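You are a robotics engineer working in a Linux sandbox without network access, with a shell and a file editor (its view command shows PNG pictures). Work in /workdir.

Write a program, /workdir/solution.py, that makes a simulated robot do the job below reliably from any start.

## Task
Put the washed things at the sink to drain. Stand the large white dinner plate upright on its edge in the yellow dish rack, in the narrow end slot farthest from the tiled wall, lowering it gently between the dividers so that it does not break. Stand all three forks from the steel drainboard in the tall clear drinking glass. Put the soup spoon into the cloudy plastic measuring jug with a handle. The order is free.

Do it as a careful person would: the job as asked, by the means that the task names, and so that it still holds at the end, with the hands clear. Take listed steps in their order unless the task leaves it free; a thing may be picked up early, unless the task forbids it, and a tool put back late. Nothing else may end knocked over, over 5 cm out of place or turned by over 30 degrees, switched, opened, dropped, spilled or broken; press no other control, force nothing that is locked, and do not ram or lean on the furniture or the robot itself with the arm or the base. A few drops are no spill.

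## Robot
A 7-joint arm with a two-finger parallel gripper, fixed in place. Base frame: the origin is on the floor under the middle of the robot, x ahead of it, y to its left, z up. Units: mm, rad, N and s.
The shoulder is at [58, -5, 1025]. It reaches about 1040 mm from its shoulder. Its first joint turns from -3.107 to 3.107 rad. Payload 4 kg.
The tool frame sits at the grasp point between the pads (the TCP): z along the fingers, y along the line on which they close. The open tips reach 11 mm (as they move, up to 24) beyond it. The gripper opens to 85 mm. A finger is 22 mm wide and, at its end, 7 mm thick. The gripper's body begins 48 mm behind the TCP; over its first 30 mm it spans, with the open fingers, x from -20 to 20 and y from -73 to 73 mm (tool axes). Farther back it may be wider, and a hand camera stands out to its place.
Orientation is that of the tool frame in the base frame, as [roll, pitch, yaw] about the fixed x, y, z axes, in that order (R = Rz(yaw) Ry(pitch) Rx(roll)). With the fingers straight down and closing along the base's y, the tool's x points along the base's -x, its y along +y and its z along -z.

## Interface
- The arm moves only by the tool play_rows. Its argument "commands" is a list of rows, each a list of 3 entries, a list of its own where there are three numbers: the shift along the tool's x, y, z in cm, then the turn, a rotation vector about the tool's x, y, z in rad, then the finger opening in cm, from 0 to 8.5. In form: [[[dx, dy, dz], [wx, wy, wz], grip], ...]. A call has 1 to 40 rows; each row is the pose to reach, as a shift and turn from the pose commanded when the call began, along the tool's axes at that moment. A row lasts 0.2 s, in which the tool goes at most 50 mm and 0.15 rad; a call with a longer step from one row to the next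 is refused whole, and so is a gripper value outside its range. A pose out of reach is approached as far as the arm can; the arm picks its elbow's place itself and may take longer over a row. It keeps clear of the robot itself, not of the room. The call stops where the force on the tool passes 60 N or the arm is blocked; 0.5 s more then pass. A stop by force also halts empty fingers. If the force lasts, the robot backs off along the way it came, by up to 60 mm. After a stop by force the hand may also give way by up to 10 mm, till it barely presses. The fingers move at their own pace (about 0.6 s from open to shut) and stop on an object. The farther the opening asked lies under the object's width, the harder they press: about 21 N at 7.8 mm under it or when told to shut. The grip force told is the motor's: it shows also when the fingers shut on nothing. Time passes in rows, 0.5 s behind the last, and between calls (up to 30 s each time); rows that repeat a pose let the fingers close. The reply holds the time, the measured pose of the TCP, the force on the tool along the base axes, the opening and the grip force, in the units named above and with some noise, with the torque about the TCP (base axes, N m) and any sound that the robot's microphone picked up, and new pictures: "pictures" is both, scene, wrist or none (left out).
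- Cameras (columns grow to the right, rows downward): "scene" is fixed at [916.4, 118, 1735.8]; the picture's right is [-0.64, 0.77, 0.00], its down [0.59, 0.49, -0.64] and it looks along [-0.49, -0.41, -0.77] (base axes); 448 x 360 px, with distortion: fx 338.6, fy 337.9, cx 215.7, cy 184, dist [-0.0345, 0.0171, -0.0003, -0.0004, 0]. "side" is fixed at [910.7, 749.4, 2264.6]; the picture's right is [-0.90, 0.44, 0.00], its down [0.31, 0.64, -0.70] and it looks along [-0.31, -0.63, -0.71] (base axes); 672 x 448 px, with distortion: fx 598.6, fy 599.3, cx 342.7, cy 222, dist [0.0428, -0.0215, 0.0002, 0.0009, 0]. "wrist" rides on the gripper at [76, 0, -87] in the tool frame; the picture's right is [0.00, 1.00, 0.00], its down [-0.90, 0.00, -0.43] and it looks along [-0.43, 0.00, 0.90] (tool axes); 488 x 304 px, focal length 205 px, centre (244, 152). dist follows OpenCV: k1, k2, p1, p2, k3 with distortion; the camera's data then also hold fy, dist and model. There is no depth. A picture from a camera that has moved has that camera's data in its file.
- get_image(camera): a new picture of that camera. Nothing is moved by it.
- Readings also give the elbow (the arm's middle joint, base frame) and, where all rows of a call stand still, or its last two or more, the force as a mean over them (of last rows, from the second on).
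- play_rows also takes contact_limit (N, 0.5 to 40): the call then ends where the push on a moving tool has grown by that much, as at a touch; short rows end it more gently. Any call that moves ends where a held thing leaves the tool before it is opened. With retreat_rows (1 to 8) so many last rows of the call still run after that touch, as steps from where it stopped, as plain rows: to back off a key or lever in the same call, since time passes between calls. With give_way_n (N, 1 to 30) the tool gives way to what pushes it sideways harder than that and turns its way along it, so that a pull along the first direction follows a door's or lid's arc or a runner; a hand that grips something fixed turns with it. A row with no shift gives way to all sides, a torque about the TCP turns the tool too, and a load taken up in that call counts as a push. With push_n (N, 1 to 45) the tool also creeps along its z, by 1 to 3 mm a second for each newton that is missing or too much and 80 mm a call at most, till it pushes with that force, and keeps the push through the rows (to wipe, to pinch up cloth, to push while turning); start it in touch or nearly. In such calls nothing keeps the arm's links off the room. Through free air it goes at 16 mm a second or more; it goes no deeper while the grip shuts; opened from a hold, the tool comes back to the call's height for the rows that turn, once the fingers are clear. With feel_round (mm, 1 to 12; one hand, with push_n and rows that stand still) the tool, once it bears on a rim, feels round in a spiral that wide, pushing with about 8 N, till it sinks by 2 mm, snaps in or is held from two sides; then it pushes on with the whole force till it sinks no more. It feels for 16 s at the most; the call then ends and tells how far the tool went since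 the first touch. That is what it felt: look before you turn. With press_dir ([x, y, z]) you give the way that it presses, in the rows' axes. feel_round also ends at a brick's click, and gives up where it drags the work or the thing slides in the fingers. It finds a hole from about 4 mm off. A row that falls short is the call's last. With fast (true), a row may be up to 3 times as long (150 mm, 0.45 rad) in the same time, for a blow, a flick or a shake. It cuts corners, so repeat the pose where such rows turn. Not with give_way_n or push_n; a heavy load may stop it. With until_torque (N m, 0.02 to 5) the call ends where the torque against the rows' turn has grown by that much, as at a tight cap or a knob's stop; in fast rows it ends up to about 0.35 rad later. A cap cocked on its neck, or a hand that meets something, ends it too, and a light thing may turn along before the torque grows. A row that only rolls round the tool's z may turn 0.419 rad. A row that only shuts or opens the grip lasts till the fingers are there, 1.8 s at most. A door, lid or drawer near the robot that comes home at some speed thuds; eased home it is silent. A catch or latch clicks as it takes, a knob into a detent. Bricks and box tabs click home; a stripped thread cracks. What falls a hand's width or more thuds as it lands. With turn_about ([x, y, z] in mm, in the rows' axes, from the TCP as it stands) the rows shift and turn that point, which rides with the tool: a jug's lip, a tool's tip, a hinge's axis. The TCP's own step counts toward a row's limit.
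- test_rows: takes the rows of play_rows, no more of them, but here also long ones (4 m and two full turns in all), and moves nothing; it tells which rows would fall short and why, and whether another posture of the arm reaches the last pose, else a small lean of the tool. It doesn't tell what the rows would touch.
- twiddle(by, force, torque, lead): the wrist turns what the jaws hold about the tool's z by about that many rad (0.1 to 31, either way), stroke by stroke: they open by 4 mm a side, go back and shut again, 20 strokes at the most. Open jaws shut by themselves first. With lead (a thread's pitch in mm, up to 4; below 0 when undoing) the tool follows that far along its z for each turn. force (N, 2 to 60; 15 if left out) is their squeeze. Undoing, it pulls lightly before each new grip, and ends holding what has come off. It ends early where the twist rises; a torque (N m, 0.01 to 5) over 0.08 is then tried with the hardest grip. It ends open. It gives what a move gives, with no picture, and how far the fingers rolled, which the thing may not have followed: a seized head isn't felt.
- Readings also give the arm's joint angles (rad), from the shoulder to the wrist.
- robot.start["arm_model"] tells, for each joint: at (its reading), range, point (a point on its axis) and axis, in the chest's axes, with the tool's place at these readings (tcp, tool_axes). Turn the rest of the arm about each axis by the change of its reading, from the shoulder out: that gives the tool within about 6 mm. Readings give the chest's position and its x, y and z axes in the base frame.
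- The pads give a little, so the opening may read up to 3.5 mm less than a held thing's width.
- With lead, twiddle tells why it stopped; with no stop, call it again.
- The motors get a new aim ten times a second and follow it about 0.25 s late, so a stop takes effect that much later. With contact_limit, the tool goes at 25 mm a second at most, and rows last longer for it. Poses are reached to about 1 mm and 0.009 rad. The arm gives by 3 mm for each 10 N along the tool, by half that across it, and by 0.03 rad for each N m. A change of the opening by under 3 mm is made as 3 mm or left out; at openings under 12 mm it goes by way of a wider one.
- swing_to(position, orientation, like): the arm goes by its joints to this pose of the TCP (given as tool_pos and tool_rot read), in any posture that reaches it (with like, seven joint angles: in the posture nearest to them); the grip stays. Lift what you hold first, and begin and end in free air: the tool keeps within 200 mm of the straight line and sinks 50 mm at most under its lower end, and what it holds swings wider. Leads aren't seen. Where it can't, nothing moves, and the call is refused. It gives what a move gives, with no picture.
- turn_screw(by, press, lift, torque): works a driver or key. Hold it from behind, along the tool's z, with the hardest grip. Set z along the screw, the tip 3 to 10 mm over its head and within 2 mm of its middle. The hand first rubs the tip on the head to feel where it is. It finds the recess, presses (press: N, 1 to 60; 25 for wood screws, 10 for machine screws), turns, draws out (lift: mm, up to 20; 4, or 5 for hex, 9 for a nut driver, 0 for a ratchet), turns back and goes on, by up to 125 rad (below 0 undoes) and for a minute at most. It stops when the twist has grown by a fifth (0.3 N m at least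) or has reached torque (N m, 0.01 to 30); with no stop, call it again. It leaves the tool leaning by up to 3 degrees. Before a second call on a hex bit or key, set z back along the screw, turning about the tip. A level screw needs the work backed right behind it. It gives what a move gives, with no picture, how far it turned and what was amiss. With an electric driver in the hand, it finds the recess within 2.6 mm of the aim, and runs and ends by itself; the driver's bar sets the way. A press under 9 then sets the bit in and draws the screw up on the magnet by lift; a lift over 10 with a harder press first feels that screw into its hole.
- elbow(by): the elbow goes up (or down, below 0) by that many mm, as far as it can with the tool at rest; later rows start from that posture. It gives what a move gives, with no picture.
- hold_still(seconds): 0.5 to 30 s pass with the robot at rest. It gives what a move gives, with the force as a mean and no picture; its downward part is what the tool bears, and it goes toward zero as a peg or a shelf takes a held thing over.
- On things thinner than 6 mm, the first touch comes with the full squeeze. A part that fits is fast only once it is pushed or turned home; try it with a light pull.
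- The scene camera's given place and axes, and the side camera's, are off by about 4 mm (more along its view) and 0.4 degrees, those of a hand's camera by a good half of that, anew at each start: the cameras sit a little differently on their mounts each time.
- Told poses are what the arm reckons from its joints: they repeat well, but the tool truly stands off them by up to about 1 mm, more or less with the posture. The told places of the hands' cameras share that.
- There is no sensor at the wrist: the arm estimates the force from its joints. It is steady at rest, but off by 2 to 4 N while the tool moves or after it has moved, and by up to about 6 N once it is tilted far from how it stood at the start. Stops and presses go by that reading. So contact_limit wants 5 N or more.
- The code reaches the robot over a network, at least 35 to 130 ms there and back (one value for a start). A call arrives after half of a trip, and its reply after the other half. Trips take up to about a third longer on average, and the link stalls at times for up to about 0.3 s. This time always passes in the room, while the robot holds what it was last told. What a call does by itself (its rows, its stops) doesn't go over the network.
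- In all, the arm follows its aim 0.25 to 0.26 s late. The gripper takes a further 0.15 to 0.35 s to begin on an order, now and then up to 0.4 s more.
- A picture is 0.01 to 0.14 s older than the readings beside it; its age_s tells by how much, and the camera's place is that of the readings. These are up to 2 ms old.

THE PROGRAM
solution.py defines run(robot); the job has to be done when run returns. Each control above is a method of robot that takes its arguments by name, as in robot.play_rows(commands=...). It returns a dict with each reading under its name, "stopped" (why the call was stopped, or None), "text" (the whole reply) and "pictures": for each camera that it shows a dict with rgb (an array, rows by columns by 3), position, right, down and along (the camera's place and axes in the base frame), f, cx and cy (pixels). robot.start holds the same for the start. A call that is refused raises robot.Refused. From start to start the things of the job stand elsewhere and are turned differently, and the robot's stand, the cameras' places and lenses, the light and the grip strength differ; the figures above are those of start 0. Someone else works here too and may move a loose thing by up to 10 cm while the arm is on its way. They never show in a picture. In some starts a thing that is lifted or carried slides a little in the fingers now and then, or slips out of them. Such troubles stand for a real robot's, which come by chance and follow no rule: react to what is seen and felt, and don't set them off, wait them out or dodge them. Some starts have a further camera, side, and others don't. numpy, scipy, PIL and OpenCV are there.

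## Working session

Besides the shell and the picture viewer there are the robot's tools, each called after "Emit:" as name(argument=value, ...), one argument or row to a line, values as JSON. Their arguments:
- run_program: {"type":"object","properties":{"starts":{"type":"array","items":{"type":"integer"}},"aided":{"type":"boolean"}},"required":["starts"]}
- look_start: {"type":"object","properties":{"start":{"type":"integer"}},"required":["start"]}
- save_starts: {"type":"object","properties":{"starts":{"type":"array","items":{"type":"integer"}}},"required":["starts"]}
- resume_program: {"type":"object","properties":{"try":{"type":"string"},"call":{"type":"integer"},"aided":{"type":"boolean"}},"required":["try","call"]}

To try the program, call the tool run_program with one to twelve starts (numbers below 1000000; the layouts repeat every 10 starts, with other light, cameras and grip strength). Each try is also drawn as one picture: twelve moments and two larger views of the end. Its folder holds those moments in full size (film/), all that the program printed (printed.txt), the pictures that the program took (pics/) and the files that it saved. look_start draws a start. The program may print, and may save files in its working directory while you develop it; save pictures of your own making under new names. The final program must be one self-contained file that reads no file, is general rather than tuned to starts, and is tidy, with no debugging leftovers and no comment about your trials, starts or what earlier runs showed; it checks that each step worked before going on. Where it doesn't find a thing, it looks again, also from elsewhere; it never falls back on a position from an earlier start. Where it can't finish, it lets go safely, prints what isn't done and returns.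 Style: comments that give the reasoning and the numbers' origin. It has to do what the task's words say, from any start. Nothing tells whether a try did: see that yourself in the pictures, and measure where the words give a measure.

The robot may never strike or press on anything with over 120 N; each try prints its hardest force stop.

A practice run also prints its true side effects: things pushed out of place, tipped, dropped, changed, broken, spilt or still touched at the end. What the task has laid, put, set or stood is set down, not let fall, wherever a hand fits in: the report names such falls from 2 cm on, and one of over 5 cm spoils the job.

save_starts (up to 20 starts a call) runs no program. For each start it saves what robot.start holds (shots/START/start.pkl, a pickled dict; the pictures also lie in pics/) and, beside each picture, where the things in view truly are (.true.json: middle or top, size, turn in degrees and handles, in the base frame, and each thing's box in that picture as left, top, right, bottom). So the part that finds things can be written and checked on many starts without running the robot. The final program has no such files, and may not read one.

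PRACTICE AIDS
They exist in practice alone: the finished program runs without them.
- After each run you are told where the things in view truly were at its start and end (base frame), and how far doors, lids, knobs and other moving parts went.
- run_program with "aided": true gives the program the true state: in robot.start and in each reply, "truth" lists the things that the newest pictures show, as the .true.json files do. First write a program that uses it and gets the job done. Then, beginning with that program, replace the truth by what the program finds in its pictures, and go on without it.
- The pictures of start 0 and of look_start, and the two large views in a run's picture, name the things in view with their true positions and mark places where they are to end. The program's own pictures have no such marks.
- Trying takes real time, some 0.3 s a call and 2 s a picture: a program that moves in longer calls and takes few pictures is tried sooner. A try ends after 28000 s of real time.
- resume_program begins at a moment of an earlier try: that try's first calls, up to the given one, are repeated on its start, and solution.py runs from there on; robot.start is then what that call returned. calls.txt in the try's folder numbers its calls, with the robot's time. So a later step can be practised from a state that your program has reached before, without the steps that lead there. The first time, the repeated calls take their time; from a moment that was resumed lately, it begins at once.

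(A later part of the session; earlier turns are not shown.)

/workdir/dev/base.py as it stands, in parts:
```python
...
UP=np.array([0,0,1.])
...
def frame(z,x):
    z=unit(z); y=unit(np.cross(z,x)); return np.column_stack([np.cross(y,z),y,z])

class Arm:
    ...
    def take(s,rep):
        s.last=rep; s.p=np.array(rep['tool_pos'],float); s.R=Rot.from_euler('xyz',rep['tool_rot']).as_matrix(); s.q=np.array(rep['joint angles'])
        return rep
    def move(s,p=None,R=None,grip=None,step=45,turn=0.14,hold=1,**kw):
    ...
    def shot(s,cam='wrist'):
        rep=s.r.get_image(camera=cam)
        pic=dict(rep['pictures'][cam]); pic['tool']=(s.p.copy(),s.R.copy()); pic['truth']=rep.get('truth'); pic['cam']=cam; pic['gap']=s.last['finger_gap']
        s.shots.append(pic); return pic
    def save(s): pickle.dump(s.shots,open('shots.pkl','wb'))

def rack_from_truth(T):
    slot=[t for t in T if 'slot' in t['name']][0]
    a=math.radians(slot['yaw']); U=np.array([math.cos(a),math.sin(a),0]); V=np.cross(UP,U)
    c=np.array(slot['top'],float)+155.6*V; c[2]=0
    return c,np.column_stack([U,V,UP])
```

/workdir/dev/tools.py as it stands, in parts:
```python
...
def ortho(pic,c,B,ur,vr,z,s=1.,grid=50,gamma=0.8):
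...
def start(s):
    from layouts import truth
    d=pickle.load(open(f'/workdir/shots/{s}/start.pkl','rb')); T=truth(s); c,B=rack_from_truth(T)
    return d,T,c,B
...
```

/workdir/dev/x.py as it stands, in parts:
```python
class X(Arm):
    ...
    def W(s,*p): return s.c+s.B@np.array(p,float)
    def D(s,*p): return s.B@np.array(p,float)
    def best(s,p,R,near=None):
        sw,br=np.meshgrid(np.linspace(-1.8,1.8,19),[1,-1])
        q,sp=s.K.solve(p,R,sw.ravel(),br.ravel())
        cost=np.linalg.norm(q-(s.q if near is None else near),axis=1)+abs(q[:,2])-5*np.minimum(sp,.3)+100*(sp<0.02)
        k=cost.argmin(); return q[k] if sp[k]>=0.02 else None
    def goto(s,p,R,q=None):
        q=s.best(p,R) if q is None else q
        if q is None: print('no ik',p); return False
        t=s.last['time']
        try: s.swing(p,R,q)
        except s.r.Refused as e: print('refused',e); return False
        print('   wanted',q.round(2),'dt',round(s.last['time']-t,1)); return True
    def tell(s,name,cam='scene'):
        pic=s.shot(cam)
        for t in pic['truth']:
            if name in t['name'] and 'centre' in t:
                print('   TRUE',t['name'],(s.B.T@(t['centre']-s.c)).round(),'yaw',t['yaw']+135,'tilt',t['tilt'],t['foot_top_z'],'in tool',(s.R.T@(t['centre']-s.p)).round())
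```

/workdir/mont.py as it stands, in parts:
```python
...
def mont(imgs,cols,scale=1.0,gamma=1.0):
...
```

View /workdir/viz/a.png

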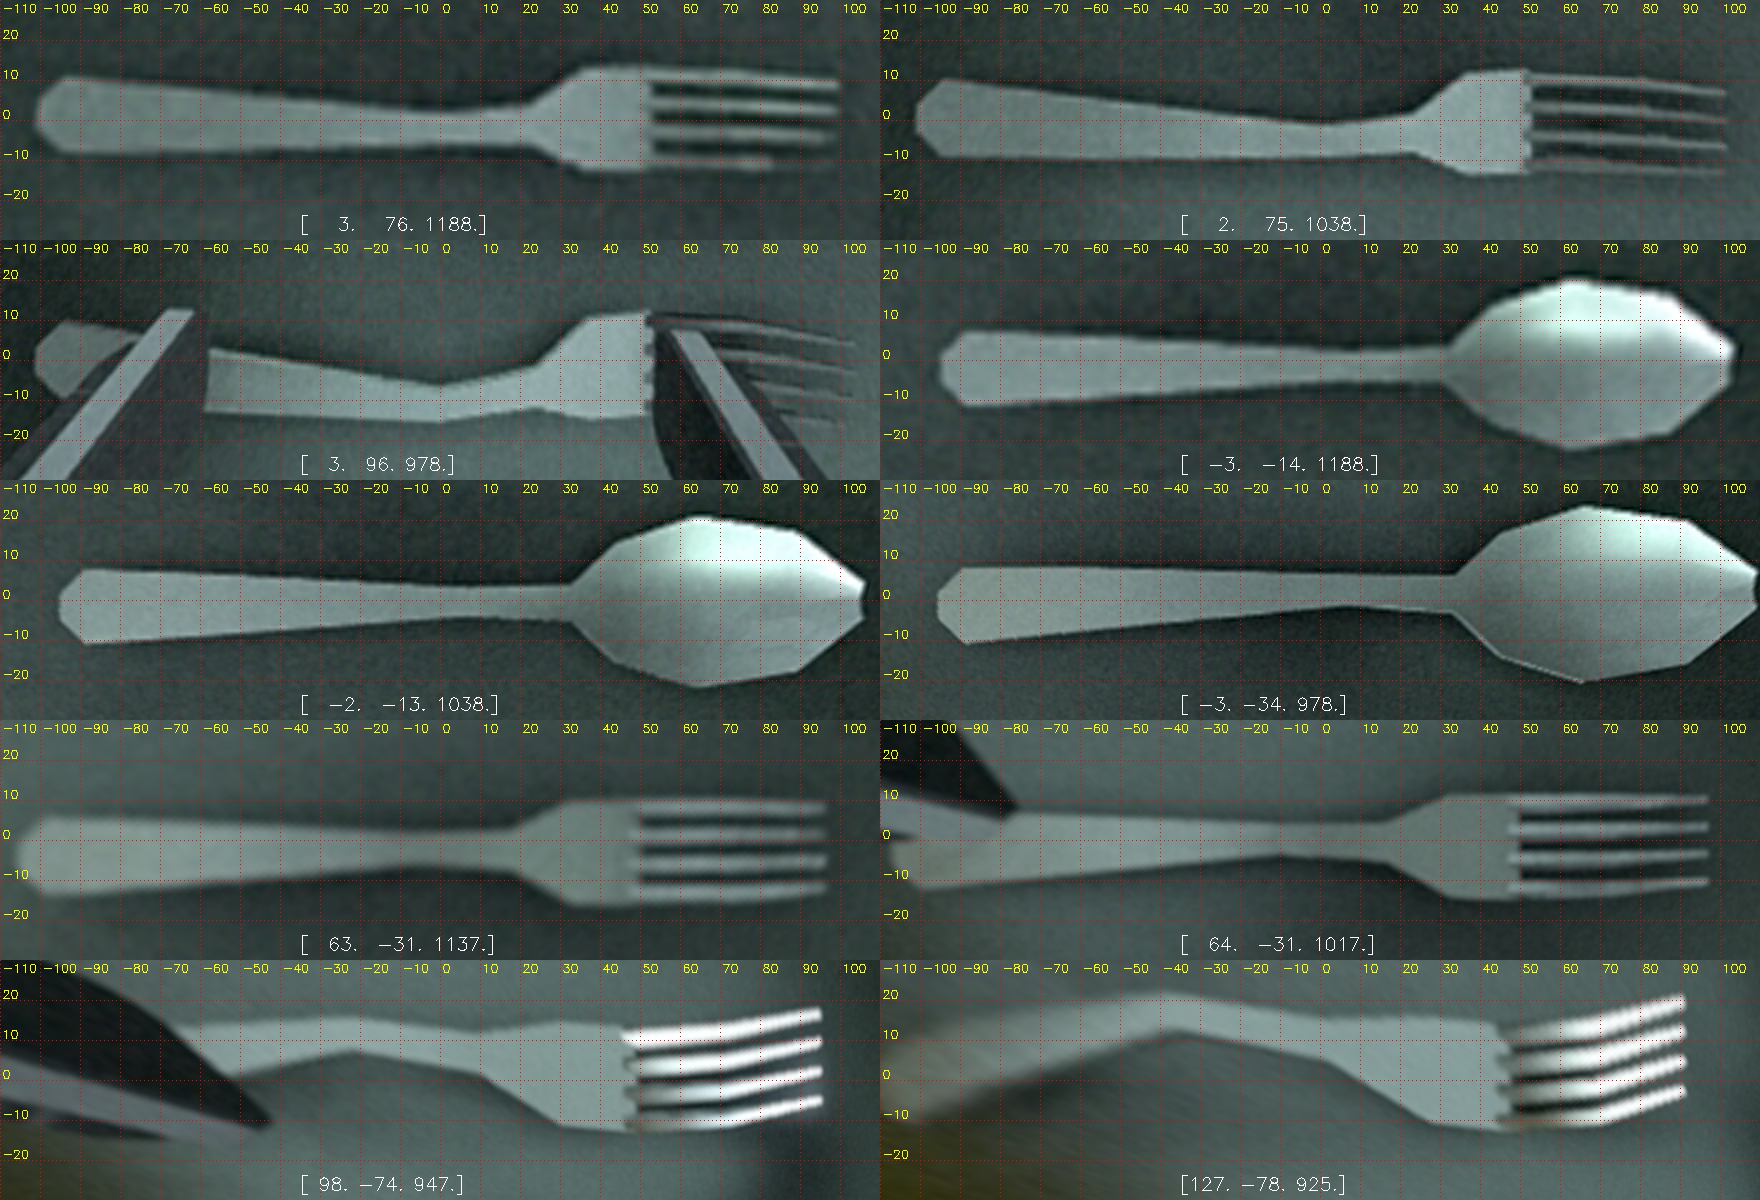

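```bash
cd /workdir
cat > dev/e3.py <<'E'
def run(robot):
    a=X(robot); W,D=a.W,a.D
    try:
        al=math.radians(216); th=math.radians(35)
        e=D(math.cos(al),math.sin(al),0); t=np.cross(UP,e)
        g=W(109,-28,947.5)+114*e
        z=-e*math.cos(th)-UP*math.sin(th)
        for sg in (1,-1):
            q=a.best(g,frame(z,sg*t)); print(sg,q)
            q=a.best(W(0,-156,1180),frame(D(0,.5,-.87),sg*D(1,0,0))); print(sg,q)
        sg=1 if a.best(g,frame(z,t))[6]>0 else -1
        sg=SG
        R=frame(z,sg*t)
        a.move(grip=26,hold=0)
        a.goto(g-45*z+100*UP,R)
        a.move(g-45*z); a.shot(); a.shot('side')
        a.move(g,step=3,contact_limit=8); a.shot(); a.tell('plate','side')
        a.move(grip=0,hold=4); a.shot(); a.tell('plate','side')
        a.move(g+15*UP,step=3,hold=3); a.shot(); a.tell('plate','side')
        a.move(g+60*UP,step=8,hold=3); a.shot(); a.tell('plate','side')
        a.take(robot.hold_still(seconds=5)); a.tell('plate','side')
        def pose(pitch,yaw):
            h=D(math.cos(math.radians(yaw)),math.sin(math.radians(yaw)),0); p=math.radians(pitch)
            return frame(h*math.cos(p)-UP*math.sin(p),-sg*np.cross(UP,h))
        a.move(W(30,-100,1190),pose(90,36),step=15,turn=.06,hold=3); a.shot(); a.tell('plate','side')
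        a.move(W(30,-130,1190),pose(90,-90),step=15,turn=.1,hold=3); a.shot(); a.tell('plate','side')
        a.move(W(0,-160,1190),pose(118,-90),step=15,turn=.06,hold=3); a.shot(); a.tell('plate','side')
    finally: a.save()
SG=1
E
cat > t.py <<'E'
from dev.tools import *
exec(open('dev/kin.py').read()); exec(open('dev/x.py').read())
class R_: pass
for s in (0,3,4):
    d,T,c,B=start(s); r=R_(); r.start=d; d['truth']=T; a=X(r); W,D=a.W,a.D
    al=np.radians(216); th=np.radians(35); e=D(np.cos(al),np.sin(al),0); t=np.cross(UP,e); g=W(109,-28,947.5)+114*e
    for sg in (1,-1):
        def pose(pitch,yaw):
            h=D(math.cos(math.radians(yaw)),math.sin(math.radians(yaw)),0); p=math.radians(pitch)
            return frame(h*math.cos(p)-UP*math.sin(p),-sg*np.cross(UP,h))
        q=a.q
        for p,R in ((g,pose(35,36)),(W(30,-100,1190),pose(90,36)),(W(30,-130,1190),pose(90,-30)),(W(30,-130,1190),pose(90,-90)),(W(0,-160,1190),pose(118,-90)),(W(0,-160,1100),pose(118,-90))):
            q2=a.best(p,R,q); print(s,sg,None if q2 is None else q2.round(2)); q=q if q2 is None else q2
E
python3 t.py
```

```text
0 1 [ 0.68  1.37  1.6   1.26 -0.49  1.28 -2.81]
0 1 None
0 1 None
0 1 None
0 1 [-0.03  0.24  0.    1.23  0.34  1.31  0.79]
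0 1 [-0.03  0.25  0.    1.51  0.38  1.05  0.68]
0 -1 [ 0.13  0.89  0.    1.23  0.91  1.47 -0.61]
0 -1 None
0 -1 None
0 -1 None
0 -1 [-0.03  0.24  0.    1.23  0.34  1.31 -2.36]
0 -1 [-0.03  0.25  0.    1.51  0.38  1.05 -2.47]
3 1 [ 0.23  0.71  0.    1.64 -2.26 -1.39 -0.83]
3 1 [-0.63  0.42 -0.6   0.92 -2.9  -1.85 -0.02]
3 1 [-0.74  0.38 -0.8   1.02 -2.86 -1.83 -1.25]
3 1 [-0.74  0.38 -0.8   1.02 -2.86 -1.83 -2.3 ]
3 1 [-0.12 -0.   -0.2   1.52 -2.76 -1.31 -2.47]
3 1 [ 0.08  0.01  0.    1.79 -2.72 -1.05 -2.6 ]
3 -1 [ 0.23  0.71  0.    1.64  0.88  1.39 -0.83]
3 -1 [-0.32  0.37  0.    0.94  0.    1.84  0.16]
3 -1 [-0.29  0.29  0.    1.05  0.    1.8  -1.02]
3 -1 [-0.29  0.29  0.    1.05  0.    1.8  -2.07]
3 -1 [ 0.08 -0.01  0.    1.53  0.38  1.31 -2.48]
3 -1 [ 0.08  0.01  0.    1.79  0.43  1.05 -2.6 ]
4 1 [ 0.76  1.48  1.8   1.19 -0.66  1.49 -2.78]
4 1 None
4 1 [-0.16  0.59  0.    0.56  0.    1.98  2.  ]
4 1 [-0.16  0.6   0.    0.56  0.    1.98  0.95]
4 1 [0.14 0.25 0.   1.22 0.39 1.38 0.62]
4 1 [0.14 0.26 0.   1.49 0.43 1.12 0.5 ]
4 -1 [ 0.25  0.92  0.    1.16  0.85  1.57 -0.64]
4 -1 None
4 -1 [-0.16  0.6   0.    0.56  0.    1.98 -1.15]
4 -1 [-0.16  0.59  0.    0.56  0.    1.98 -2.19]
4 -1 [ 0.14  0.25  0.    1.22  0.39  1.38 -2.52]
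4 -1 [ 0.14  0.26  0.    1.49  0.43  1.12 -2.64]
```

```bash
cd /workdir && sed -i 's/W(30,-100,1190),pose(90,36)/W(90,-170,1180),pose(90,36)/; s/W(30,-130,1190),pose(90,-90)/W(90,-170,1180),pose(90,-90)/; s/^SG=1/SG=-1/' dev/e3.py && cat dev/base.py dev/kin.py dev/x.py dev/e3.py > solution.py
```

```text
(no output)
```

Emit:
run_program(
  starts=[0],
  aided=true,
)

```text
start 0: the program ran to its end; ended at 40 s after 28 calls; force stops 0; side effects: pass plate is still touched; picture: runs/004_start0/film.png
truly, at the start (base frame, mm): dinner plate middle [594.0, -283.0, 945.0], turned -135.0 degrees; dish rack's front slot top [580.0, -116.0, 861.0], turned -135.0 degrees; fork middle [322.0, -639.0, 857.0], turned 140.0 degrees; tall glass middle [422.0, -462.0, 925.0], turned 105.0 degrees; fork middle [214.0, -610.0, 857.0], turned 138.0 degrees; fork middle [266.0, -466.0, 857.0], turned 48.0 degrees; soup spoon middle [219.0, -425.0, 857.0], turned -135.0 degrees; measuring jug middle [515.0, -620.0, 915.0], turned -65.0 degrees
truly, at the end (base frame, mm): dinner plate middle [585.0, -116.0, 1077.0], turned 46.0 degrees; dish rack's front slot top [580.0, -116.0, 861.0], turned -135.0 degrees; fork middle [322.0, -639.0, 857.0], turned 140.0 degrees; tall glass middle [422.0, -462.0, 925.0], turned 105.0 degrees; fork middle [214.0, -610.0, 857.0], turned 138.0 degrees; fork middle [266.0, -466.0, 857.0], turned 48.0 degrees; soup spoon middle [219.0, -425.0, 857.0], turned -135.0 degrees; measuring jug middle [515.0, -620.0, 915.0], turned -65.0 degrees; dish rack middle [691.0, -226.0, 900.0], turned -135.0 degrees; spray gun lever middle [898.0, -257.0, 1258.0], turned to -0.0 degrees (shut 0.0, open 11.0); spray gun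 middle [932.0, -251.0, 1282.0], turned -135.0 degrees; spray hose middle [797.0, -220.0, 1506.0]; mixer tap lever middle [956.0, -246.0, 1072.0], turned to 0.0 degrees (shut 0.0, open 48.0)
truly, parts that move: mixer tap lever turns from 0 (shut) to 48 (open) degrees: 0 at the start, 0 to 0 on the way, 0 at the end; spray gun lever turns from 0 (shut) to 11 (open) degrees: -0 at the start, -0 to -0 on the way, -0 at the end
  0. ] [ 0.002   0.     -0.0012] F [0.1, 0.0, -0.1] [0.0, 0.01, 0.01] gap 26.1 0.0 q [-0.41  0.07  0.47  1.22 -0.03  1.86 -2.26] None
swing [ 616.8 -134.3 1073.3] err [0.2 0.5 0.2] [ 0.0013 -0.0002 -0.0039] q [ 0.2   0.8   0.03  0.99  0.87  1.71 -0.37] None
   wanted [ 0.19  0.8   0.    0.99  0.89  1.72 -0.38] dt 6.2
move [ 616.8 -134.3  973.3] err [-0.3 -0.6 -0.1] [ 0.0013 -0.0002 -0.0039] F [0.7, 1.4, -2.0] [-0.22, -0.07, 0.21] gap 26.1 0.1 q [ 0.2   0.89  0.04  1.14  0.86  1.56 -0.56] None
move [ 611.  -170.7  947.5] err [-0.1  0.3  0.6] [ 0.0033 -0.0005 -0.0039] F [2.1, 1.4, -1.5] [-0.15, 0.26, 0.03] gap 26.1 0.0 q [ 0.14  0.89  0.03  1.22  0.89  1.46 -0.59] None
   TRUE dinner plate [108. -28. 945.] yaw 0.0 tilt 2 [926.0, 964.0] in tool [ 1. 63. 95.]
move [ 611.  -170.7  947.5] err [0.1 1.2 1.6] [-0.0236  0.0088  0.0031] F [2.6, 2.4, 2.3] [-0.7, 0.44, 0.14] gap 9.6 20.6 q [ 0.16  0.9   0.04  1.22  0.9   1.48 -0.6 ] None
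   TRUE dinner plate [106. -28. 944.] yaw 1.0 tilt 2 [926.0, 962.0] in tool [ 1. 58. 97.]
move [ 611.  -170.7  962.5] err [0.1 0.8 0. ] [-0.0147  0.0074  0.0031] F [3.3, 3.8, -1.5] [-0.66, 0.34, -0.04] gap 7.6 20.3 q [ 0.16  0.88  0.03  1.21  0.9   1.49 -0.57] None
   TRUE dinner plate [105. -29. 948.] yaw 1.0 tilt 5 [922.0, 974.0] in tool [  1.  50. 100.]
move [ 611.  -170.7 1007.5] err [ 0.1  0.7 -0.3] [ 0.0033 -0.0005 -0.0019] F [1.5, 1.6, -6.7] [0.43, -0.01, -0.02] gap 5.6 20.2 q [ 0.15  0.82  0.03  1.16  0.88  1.54 -0.49] None
   TRUE dinner plate [108. -33. 984.] yaw -3.0 tilt 9 [944.0, 1024.0] in tool [ -4.  45. 104.]
   TRUE dinner plate [108. -33. 984.] yaw -3.0 tilt 9 [944.0, 1024.0] in tool [ -4.  45. 104.]
move [ 506.2 -169.5 1180. ] err [0.3 0.5 0.5] [-0.0019 -0.0017  0.0021] F [1.5, -0.2, -5.8] [0.34, 0.16, 0.18] gap 5.3 19.3 q [-0.46  0.43 -0.18  0.88  0.08  1.83  0.16] None
   TRUE dinner plate [ 128. -146. 1077.] yaw -22.0 tilt 63 [918.0, 1236.0] in tool [ -4.  45. 104.]
move [ 506.2 -169.5 1180. ] err [ 0.2 -0.6  0.3] [-0.0033  0.0024  0.0022] F [1.9, -0.4, -6.3] [0.15, 0.14, 0.13] gap 5.3 19.6 q [-0.26  0.43  0.22  0.88 -0.09  1.84 -1.93] None
   TRUE dinner plate [  87. -214. 1077.] yaw 212.0 tilt 63 [917.0, 1236.0] in tool [ -4.  45. 103.]
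move [ 576.9 -112.9 1190. ] err [-0.2  0.3 -0.2] [ 0.0022 -0.0006 -0.0008] F [0.3, -1.3, -5.6] [0.34, -0.12, -0.06] gap 5.3 19.9 q [ 0.12  0.24  0.21  1.24  0.27  1.3  -2.31] None
   TRUE dinner plate [  -4. -152. 1077.] yaw 181.0 tilt 90 [905.0, 1249.0] in tool [ -3.  46. 104.]
```

```bash
cd /workdir && cat > t.py <<'E'
from dev.tools import *
S=pickle.load(open('runs/004_start0/shots.pkl','rb'))
w=[p for p in S if p['cam']=='wrist']; s=[p for p in S if p['cam']=='side']
cv2.imwrite('viz/a.png',mont([bgr(w[i]) for i in (0,1,2,4,5,7)]+[bgr(s[i],1.5,.6)[240:544,240:728] for i in (1,2,4,6,7,8)],3,1.2))
E
python3 t.py
```

```text
(no output)
```

View /workdir/viz/a.png

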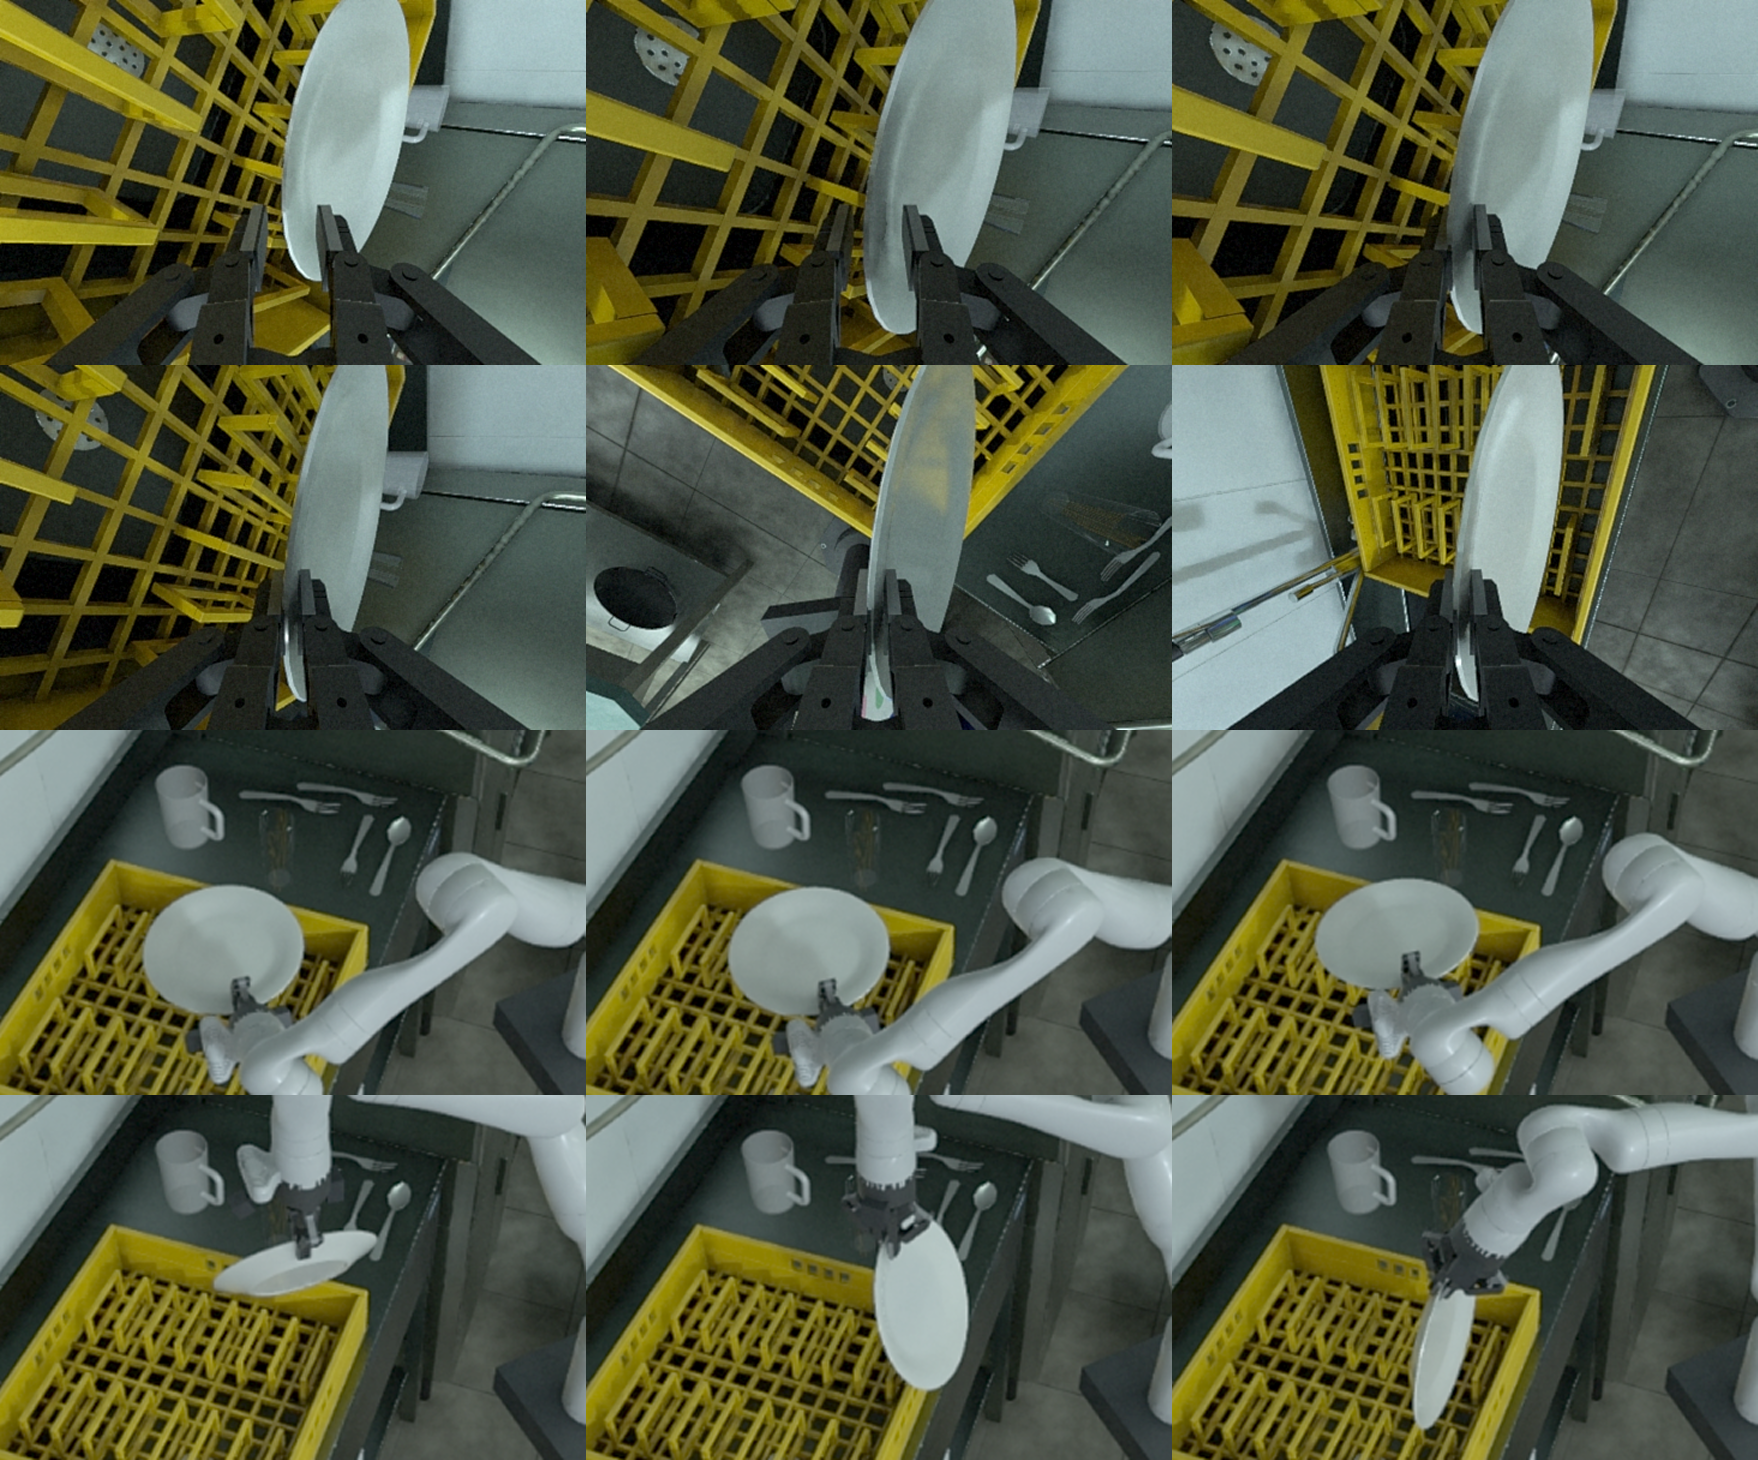

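```bash
cd /workdir && tail -4 runs/004_start0/calls.txt | cut -c1-200
cat > dev/e4.py <<'E'
def run(robot):
    a=X(robot); W,D=a.W,a.D; a.grip=0
    try:
        R=a.Rc
        a.move(W(4,-163,1190)); a.tell('plate','side')
        a.move(W(4,-163,1115),step=5,contact_limit=8,hold=2); a.tell('plate','side')
        for z in range(1110,1085,-3):
            r=a.move(W(4,-163,z),step=1.5,hold=3); print(r.get('mean force'))
            if r['contact_force'][2]>-1.5: break
        a.tell('plate','side'); a.shot()
        a.move(grip=12,hold=2); a.tell('plate','side')
        a.move(grip=24,hold=2); a.tell('plate','side')
        a.move(grip=50,hold=2); a.tell('plate','side'); a.shot()
        a.move(a.pc-60*R[:,2],step=10); a.tell('plate','side'); a.shot()
        a.take(robot.hold_still(seconds=20)); a.tell('plate','side')
        print(a.last['text'])
    finally: a.save()
E
cat dev/base.py dev/kin.py dev/x.py dev/e4.py > solution.py
```

```text
25 36.5 s get_image
26 39.5 s play_rows
27 39.6 s get_image
28 39.7 s get_image
```

Emit:
resume_program(
  try="004_start0",
  call=26,
  aided=true,
)

```text
start 0: the program ran to its end; ended at 82 s after 23 calls; force stops 0; side effects: none; picture: runs/005_start0/film.png
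truly, at the start (base frame, mm): dinner plate middle [594.0, -283.0, 945.0], turned -135.0 degrees; dish rack's front slot top [580.0, -116.0, 861.0], turned -135.0 degrees; fork middle [322.0, -639.0, 857.0], turned 140.0 degrees; tall glass middle [422.0, -462.0, 925.0], turned 105.0 degrees; fork middle [214.0, -610.0, 857.0], turned 138.0 degrees; fork middle [266.0, -466.0, 857.0], turned 48.0 degrees; soup spoon middle [219.0, -425.0, 857.0], turned -135.0 degrees; measuring jug middle [515.0, -620.0, 915.0], turned -65.0 degrees
truly, at the end (base frame, mm): dinner plate middle [575.0, -148.0, 975.0], turned 54.0 degrees; dish rack's front slot top [580.0, -116.0, 861.0], turned -135.0 degrees; fork middle [322.0, -639.0, 857.0], turned 140.0 degrees; tall glass middle [422.0, -462.0, 925.0], turned 105.0 degrees; fork middle [214.0, -610.0, 857.0], turned 138.0 degrees; fork middle [266.0, -466.0, 857.0], turned 48.0 degrees; soup spoon middle [219.0, -425.0, 857.0], turned -135.0 degrees; measuring jug middle [515.0, -620.0, 915.0], turned -65.0 degrees; dish rack middle [691.0, -226.0, 900.0], turned -135.0 degrees; spray gun lever middle [898.0, -257.0, 1258.0], turned to -0.0 degrees (shut 0.0, open 11.0); spray gun middle [932.0, -251.0, 1282.0], turned -135.0 degrees; mixer tap lever middle [956.0, -246.0, 1072.0], turned to 0.0 degrees (shut 0.0, open 48.0); spray hose middle [797.0, -220.0, 1506.0]
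truly, parts that move: mixer tap lever turns from 0 (shut) to 48 (open) degrees: 0 at the start, 0 to 0 on the way, 0 at the end; spray gun lever turns from 0 (shut) to 11 (open) degrees: -0 at the start, -0 to -0 on the way, -0 at the end
 1.06 -2.39] None
[-0.15, 0.25, -3.96]
move [ 571.9 -113.6 1107. ] err [ 0.8 -1.   0.4] [0. 0. 0.] F [-0.3, 0.5, -3.8] [0.08, 0.1, 0.15] gap 5.3 19.7 q [ 0.13  0.24  0.22  1.5   0.3   1.05 -2.39] None
[-0.23, 0.44, -3.9]
move [ 571.9 -113.6 1104. ] err [ 0.6 -0.6  0.6] [0. 0. 0.] F [-0.5, 0.5, -4.6] [0.1, -0.07, 0.2] gap 5.3 19.5 q [ 0.13  0.24  0.22  1.51  0.3   1.04 -2.4 ] None
[-0.46, 0.4, -4.58]
move [ 571.9 -113.6 1101. ] err [ 0.7 -0.5  0.1] [0. 0. 0.] F [0.0, 0.3, -4.8] [0.13, -0.01, 0.22] gap 5.3 19.0 q [ 0.13  0.24  0.22  1.52  0.3   1.03 -2.4 ] None
[-0.07, 0.38, -4.86]
move [ 571.9 -113.6 1098. ] err [ 0.6 -0.3  1.4] [-0.0028 -0.0028  0.001 ] F [0.3, 0.2, -1.0] [-0.02, -0.2, 0.22] gap 5.3 19.3 q [ 0.14  0.24  0.22  1.53  0.31  1.02 -2.4 ] None
[0.28, 0.28, -1.65]
   TRUE dinner plate [   0. -154.  987.] yaw 181.0 tilt 90 [815.0, 1159.0] in tool [ -4.  46. 103.]
move [ 571.9 -113.6 1098. ] err [ 0.7 -0.5  1.6] [-0.0007 -0.0007  0.001 ] F [0.2, 0.1, 0.2] [0.15, -0.15, 0.15] gap 11.9 0.8 q [ 0.14  0.24  0.22  1.52  0.3   1.02 -2.4 ] None
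   TRUE dinner plate [   1. -151.  987.] yaw 180.0 tilt 89 [815.0, 1159.0] in tool [ -2.  43. 105.]
move [ 571.9 -113.6 1098. ] err [ 0.7 -0.6  1.5] [-0.0007 -0.0007  0.001 ] F [0.2, 0.1, -0.5] [0.14, -0.16, 0.16] gap 24.1 0.4 q [ 0.13  0.24  0.22  1.52  0.3   1.02 -2.4 ] None
   TRUE dinner plate [   4. -149.  986.] yaw 179.0 tilt 87 [814.0, 1159.0] in tool [  1.  41. 107.]
move [ 571.9 -113.6 1098. ] err [ 0.7 -0.8  1.6] [-0.0007 -0.0007  0.001 ] F [0.3, -0.1, -0.3] [0.14, -0.15, 0.14] gap 50.5 0.5 q [ 0.13  0.24  0.22  1.52  0.3   1.02 -2.4 ] None
   TRUE dinner plate [   9. -141.  984.] yaw 188.0 tilt 83 [811.0, 1157.0] in tool [  5.  35. 112.]
move [ 552.   -93.8 1151. ] err [ 0.3 -0.5  0.7] [-0.     -0.0028  0.001 ] F [-0.1, -0.2, -1.4] [0.25, -0.25, 0.02] gap 50.5 0.1 q [ 0.18  0.18  0.21  1.44  0.32  1.18 -2.41] None
   TRUE dinner plate [  26. -137.  975.] yaw 189.0 tilt 77 [807.0, 1144.0] in tool [ 23.  35. 181.]
   TRUE dinner plate [  26. -137.  975.] yaw 189.0 tilt 77 [807.0, 1144.0] in tool [ 22.  35. 181.]
time: 82.3
tool_pos: [552.4, -94.4, 1151.3]
tool_rot: [-2.655, 0.002, -2.356]
contact_force: [0.0, -0.3, -1.3]
mean force: [-0.03, -0.26, -1.3]
ft_torque: [0.29, -0.24, 0.01]
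finger_gap: 50.5
grip_force: 0.1
joint angles: [0.183, 0.176, 0.208, 1.442, 0.319, 1.182, -2.412]
elbow: [135.0, 7.8, 1439.0]
chest position: [-0.0, 0.1, 1024.8]
chest axes: [[1.0, 0.0, 0.0], [0.0, 1.0, 0.0], [0.0, 0.0, 1.0]]
```

```bash
cd /workdir && ls runs/005_start0/film; cat > t.py <<'E'
from dev.tools import *
S=pickle.load(open('runs/005_start0/shots.pkl','rb'))
w=[p for p in S if p['cam']=='wrist']; s=[p for p in S if p['cam']=='side']
S4=pickle.load(open('runs/004_start0/shots.pkl','rb')); c,B=rack_from_truth(S4[1]['truth'])
S2=pickle.load(open('runs/002_start0/shots.pkl','rb'))
ims=[bgr(p,1.25) for p in w]+[bgr(s[i],3,.6)[700:1080,600:1210] for i in (2,5,6)]
ims+=[ortho(p,c,B,(-100,100),(-230,-105),861,3,20) for p in (S4[0],S2[3],S2[5])]
cv2.imwrite('viz/a.png',mont(ims,3))
E
python3 t.py
```

```text
00_0s.png
01_7s.png
02_13s.png
03_20s.png
04_26s.png
05_36s.png
06_45s.png
07_50s.png
08_56s.png
09_62s.png
10_82s.png
11_82s.png
```

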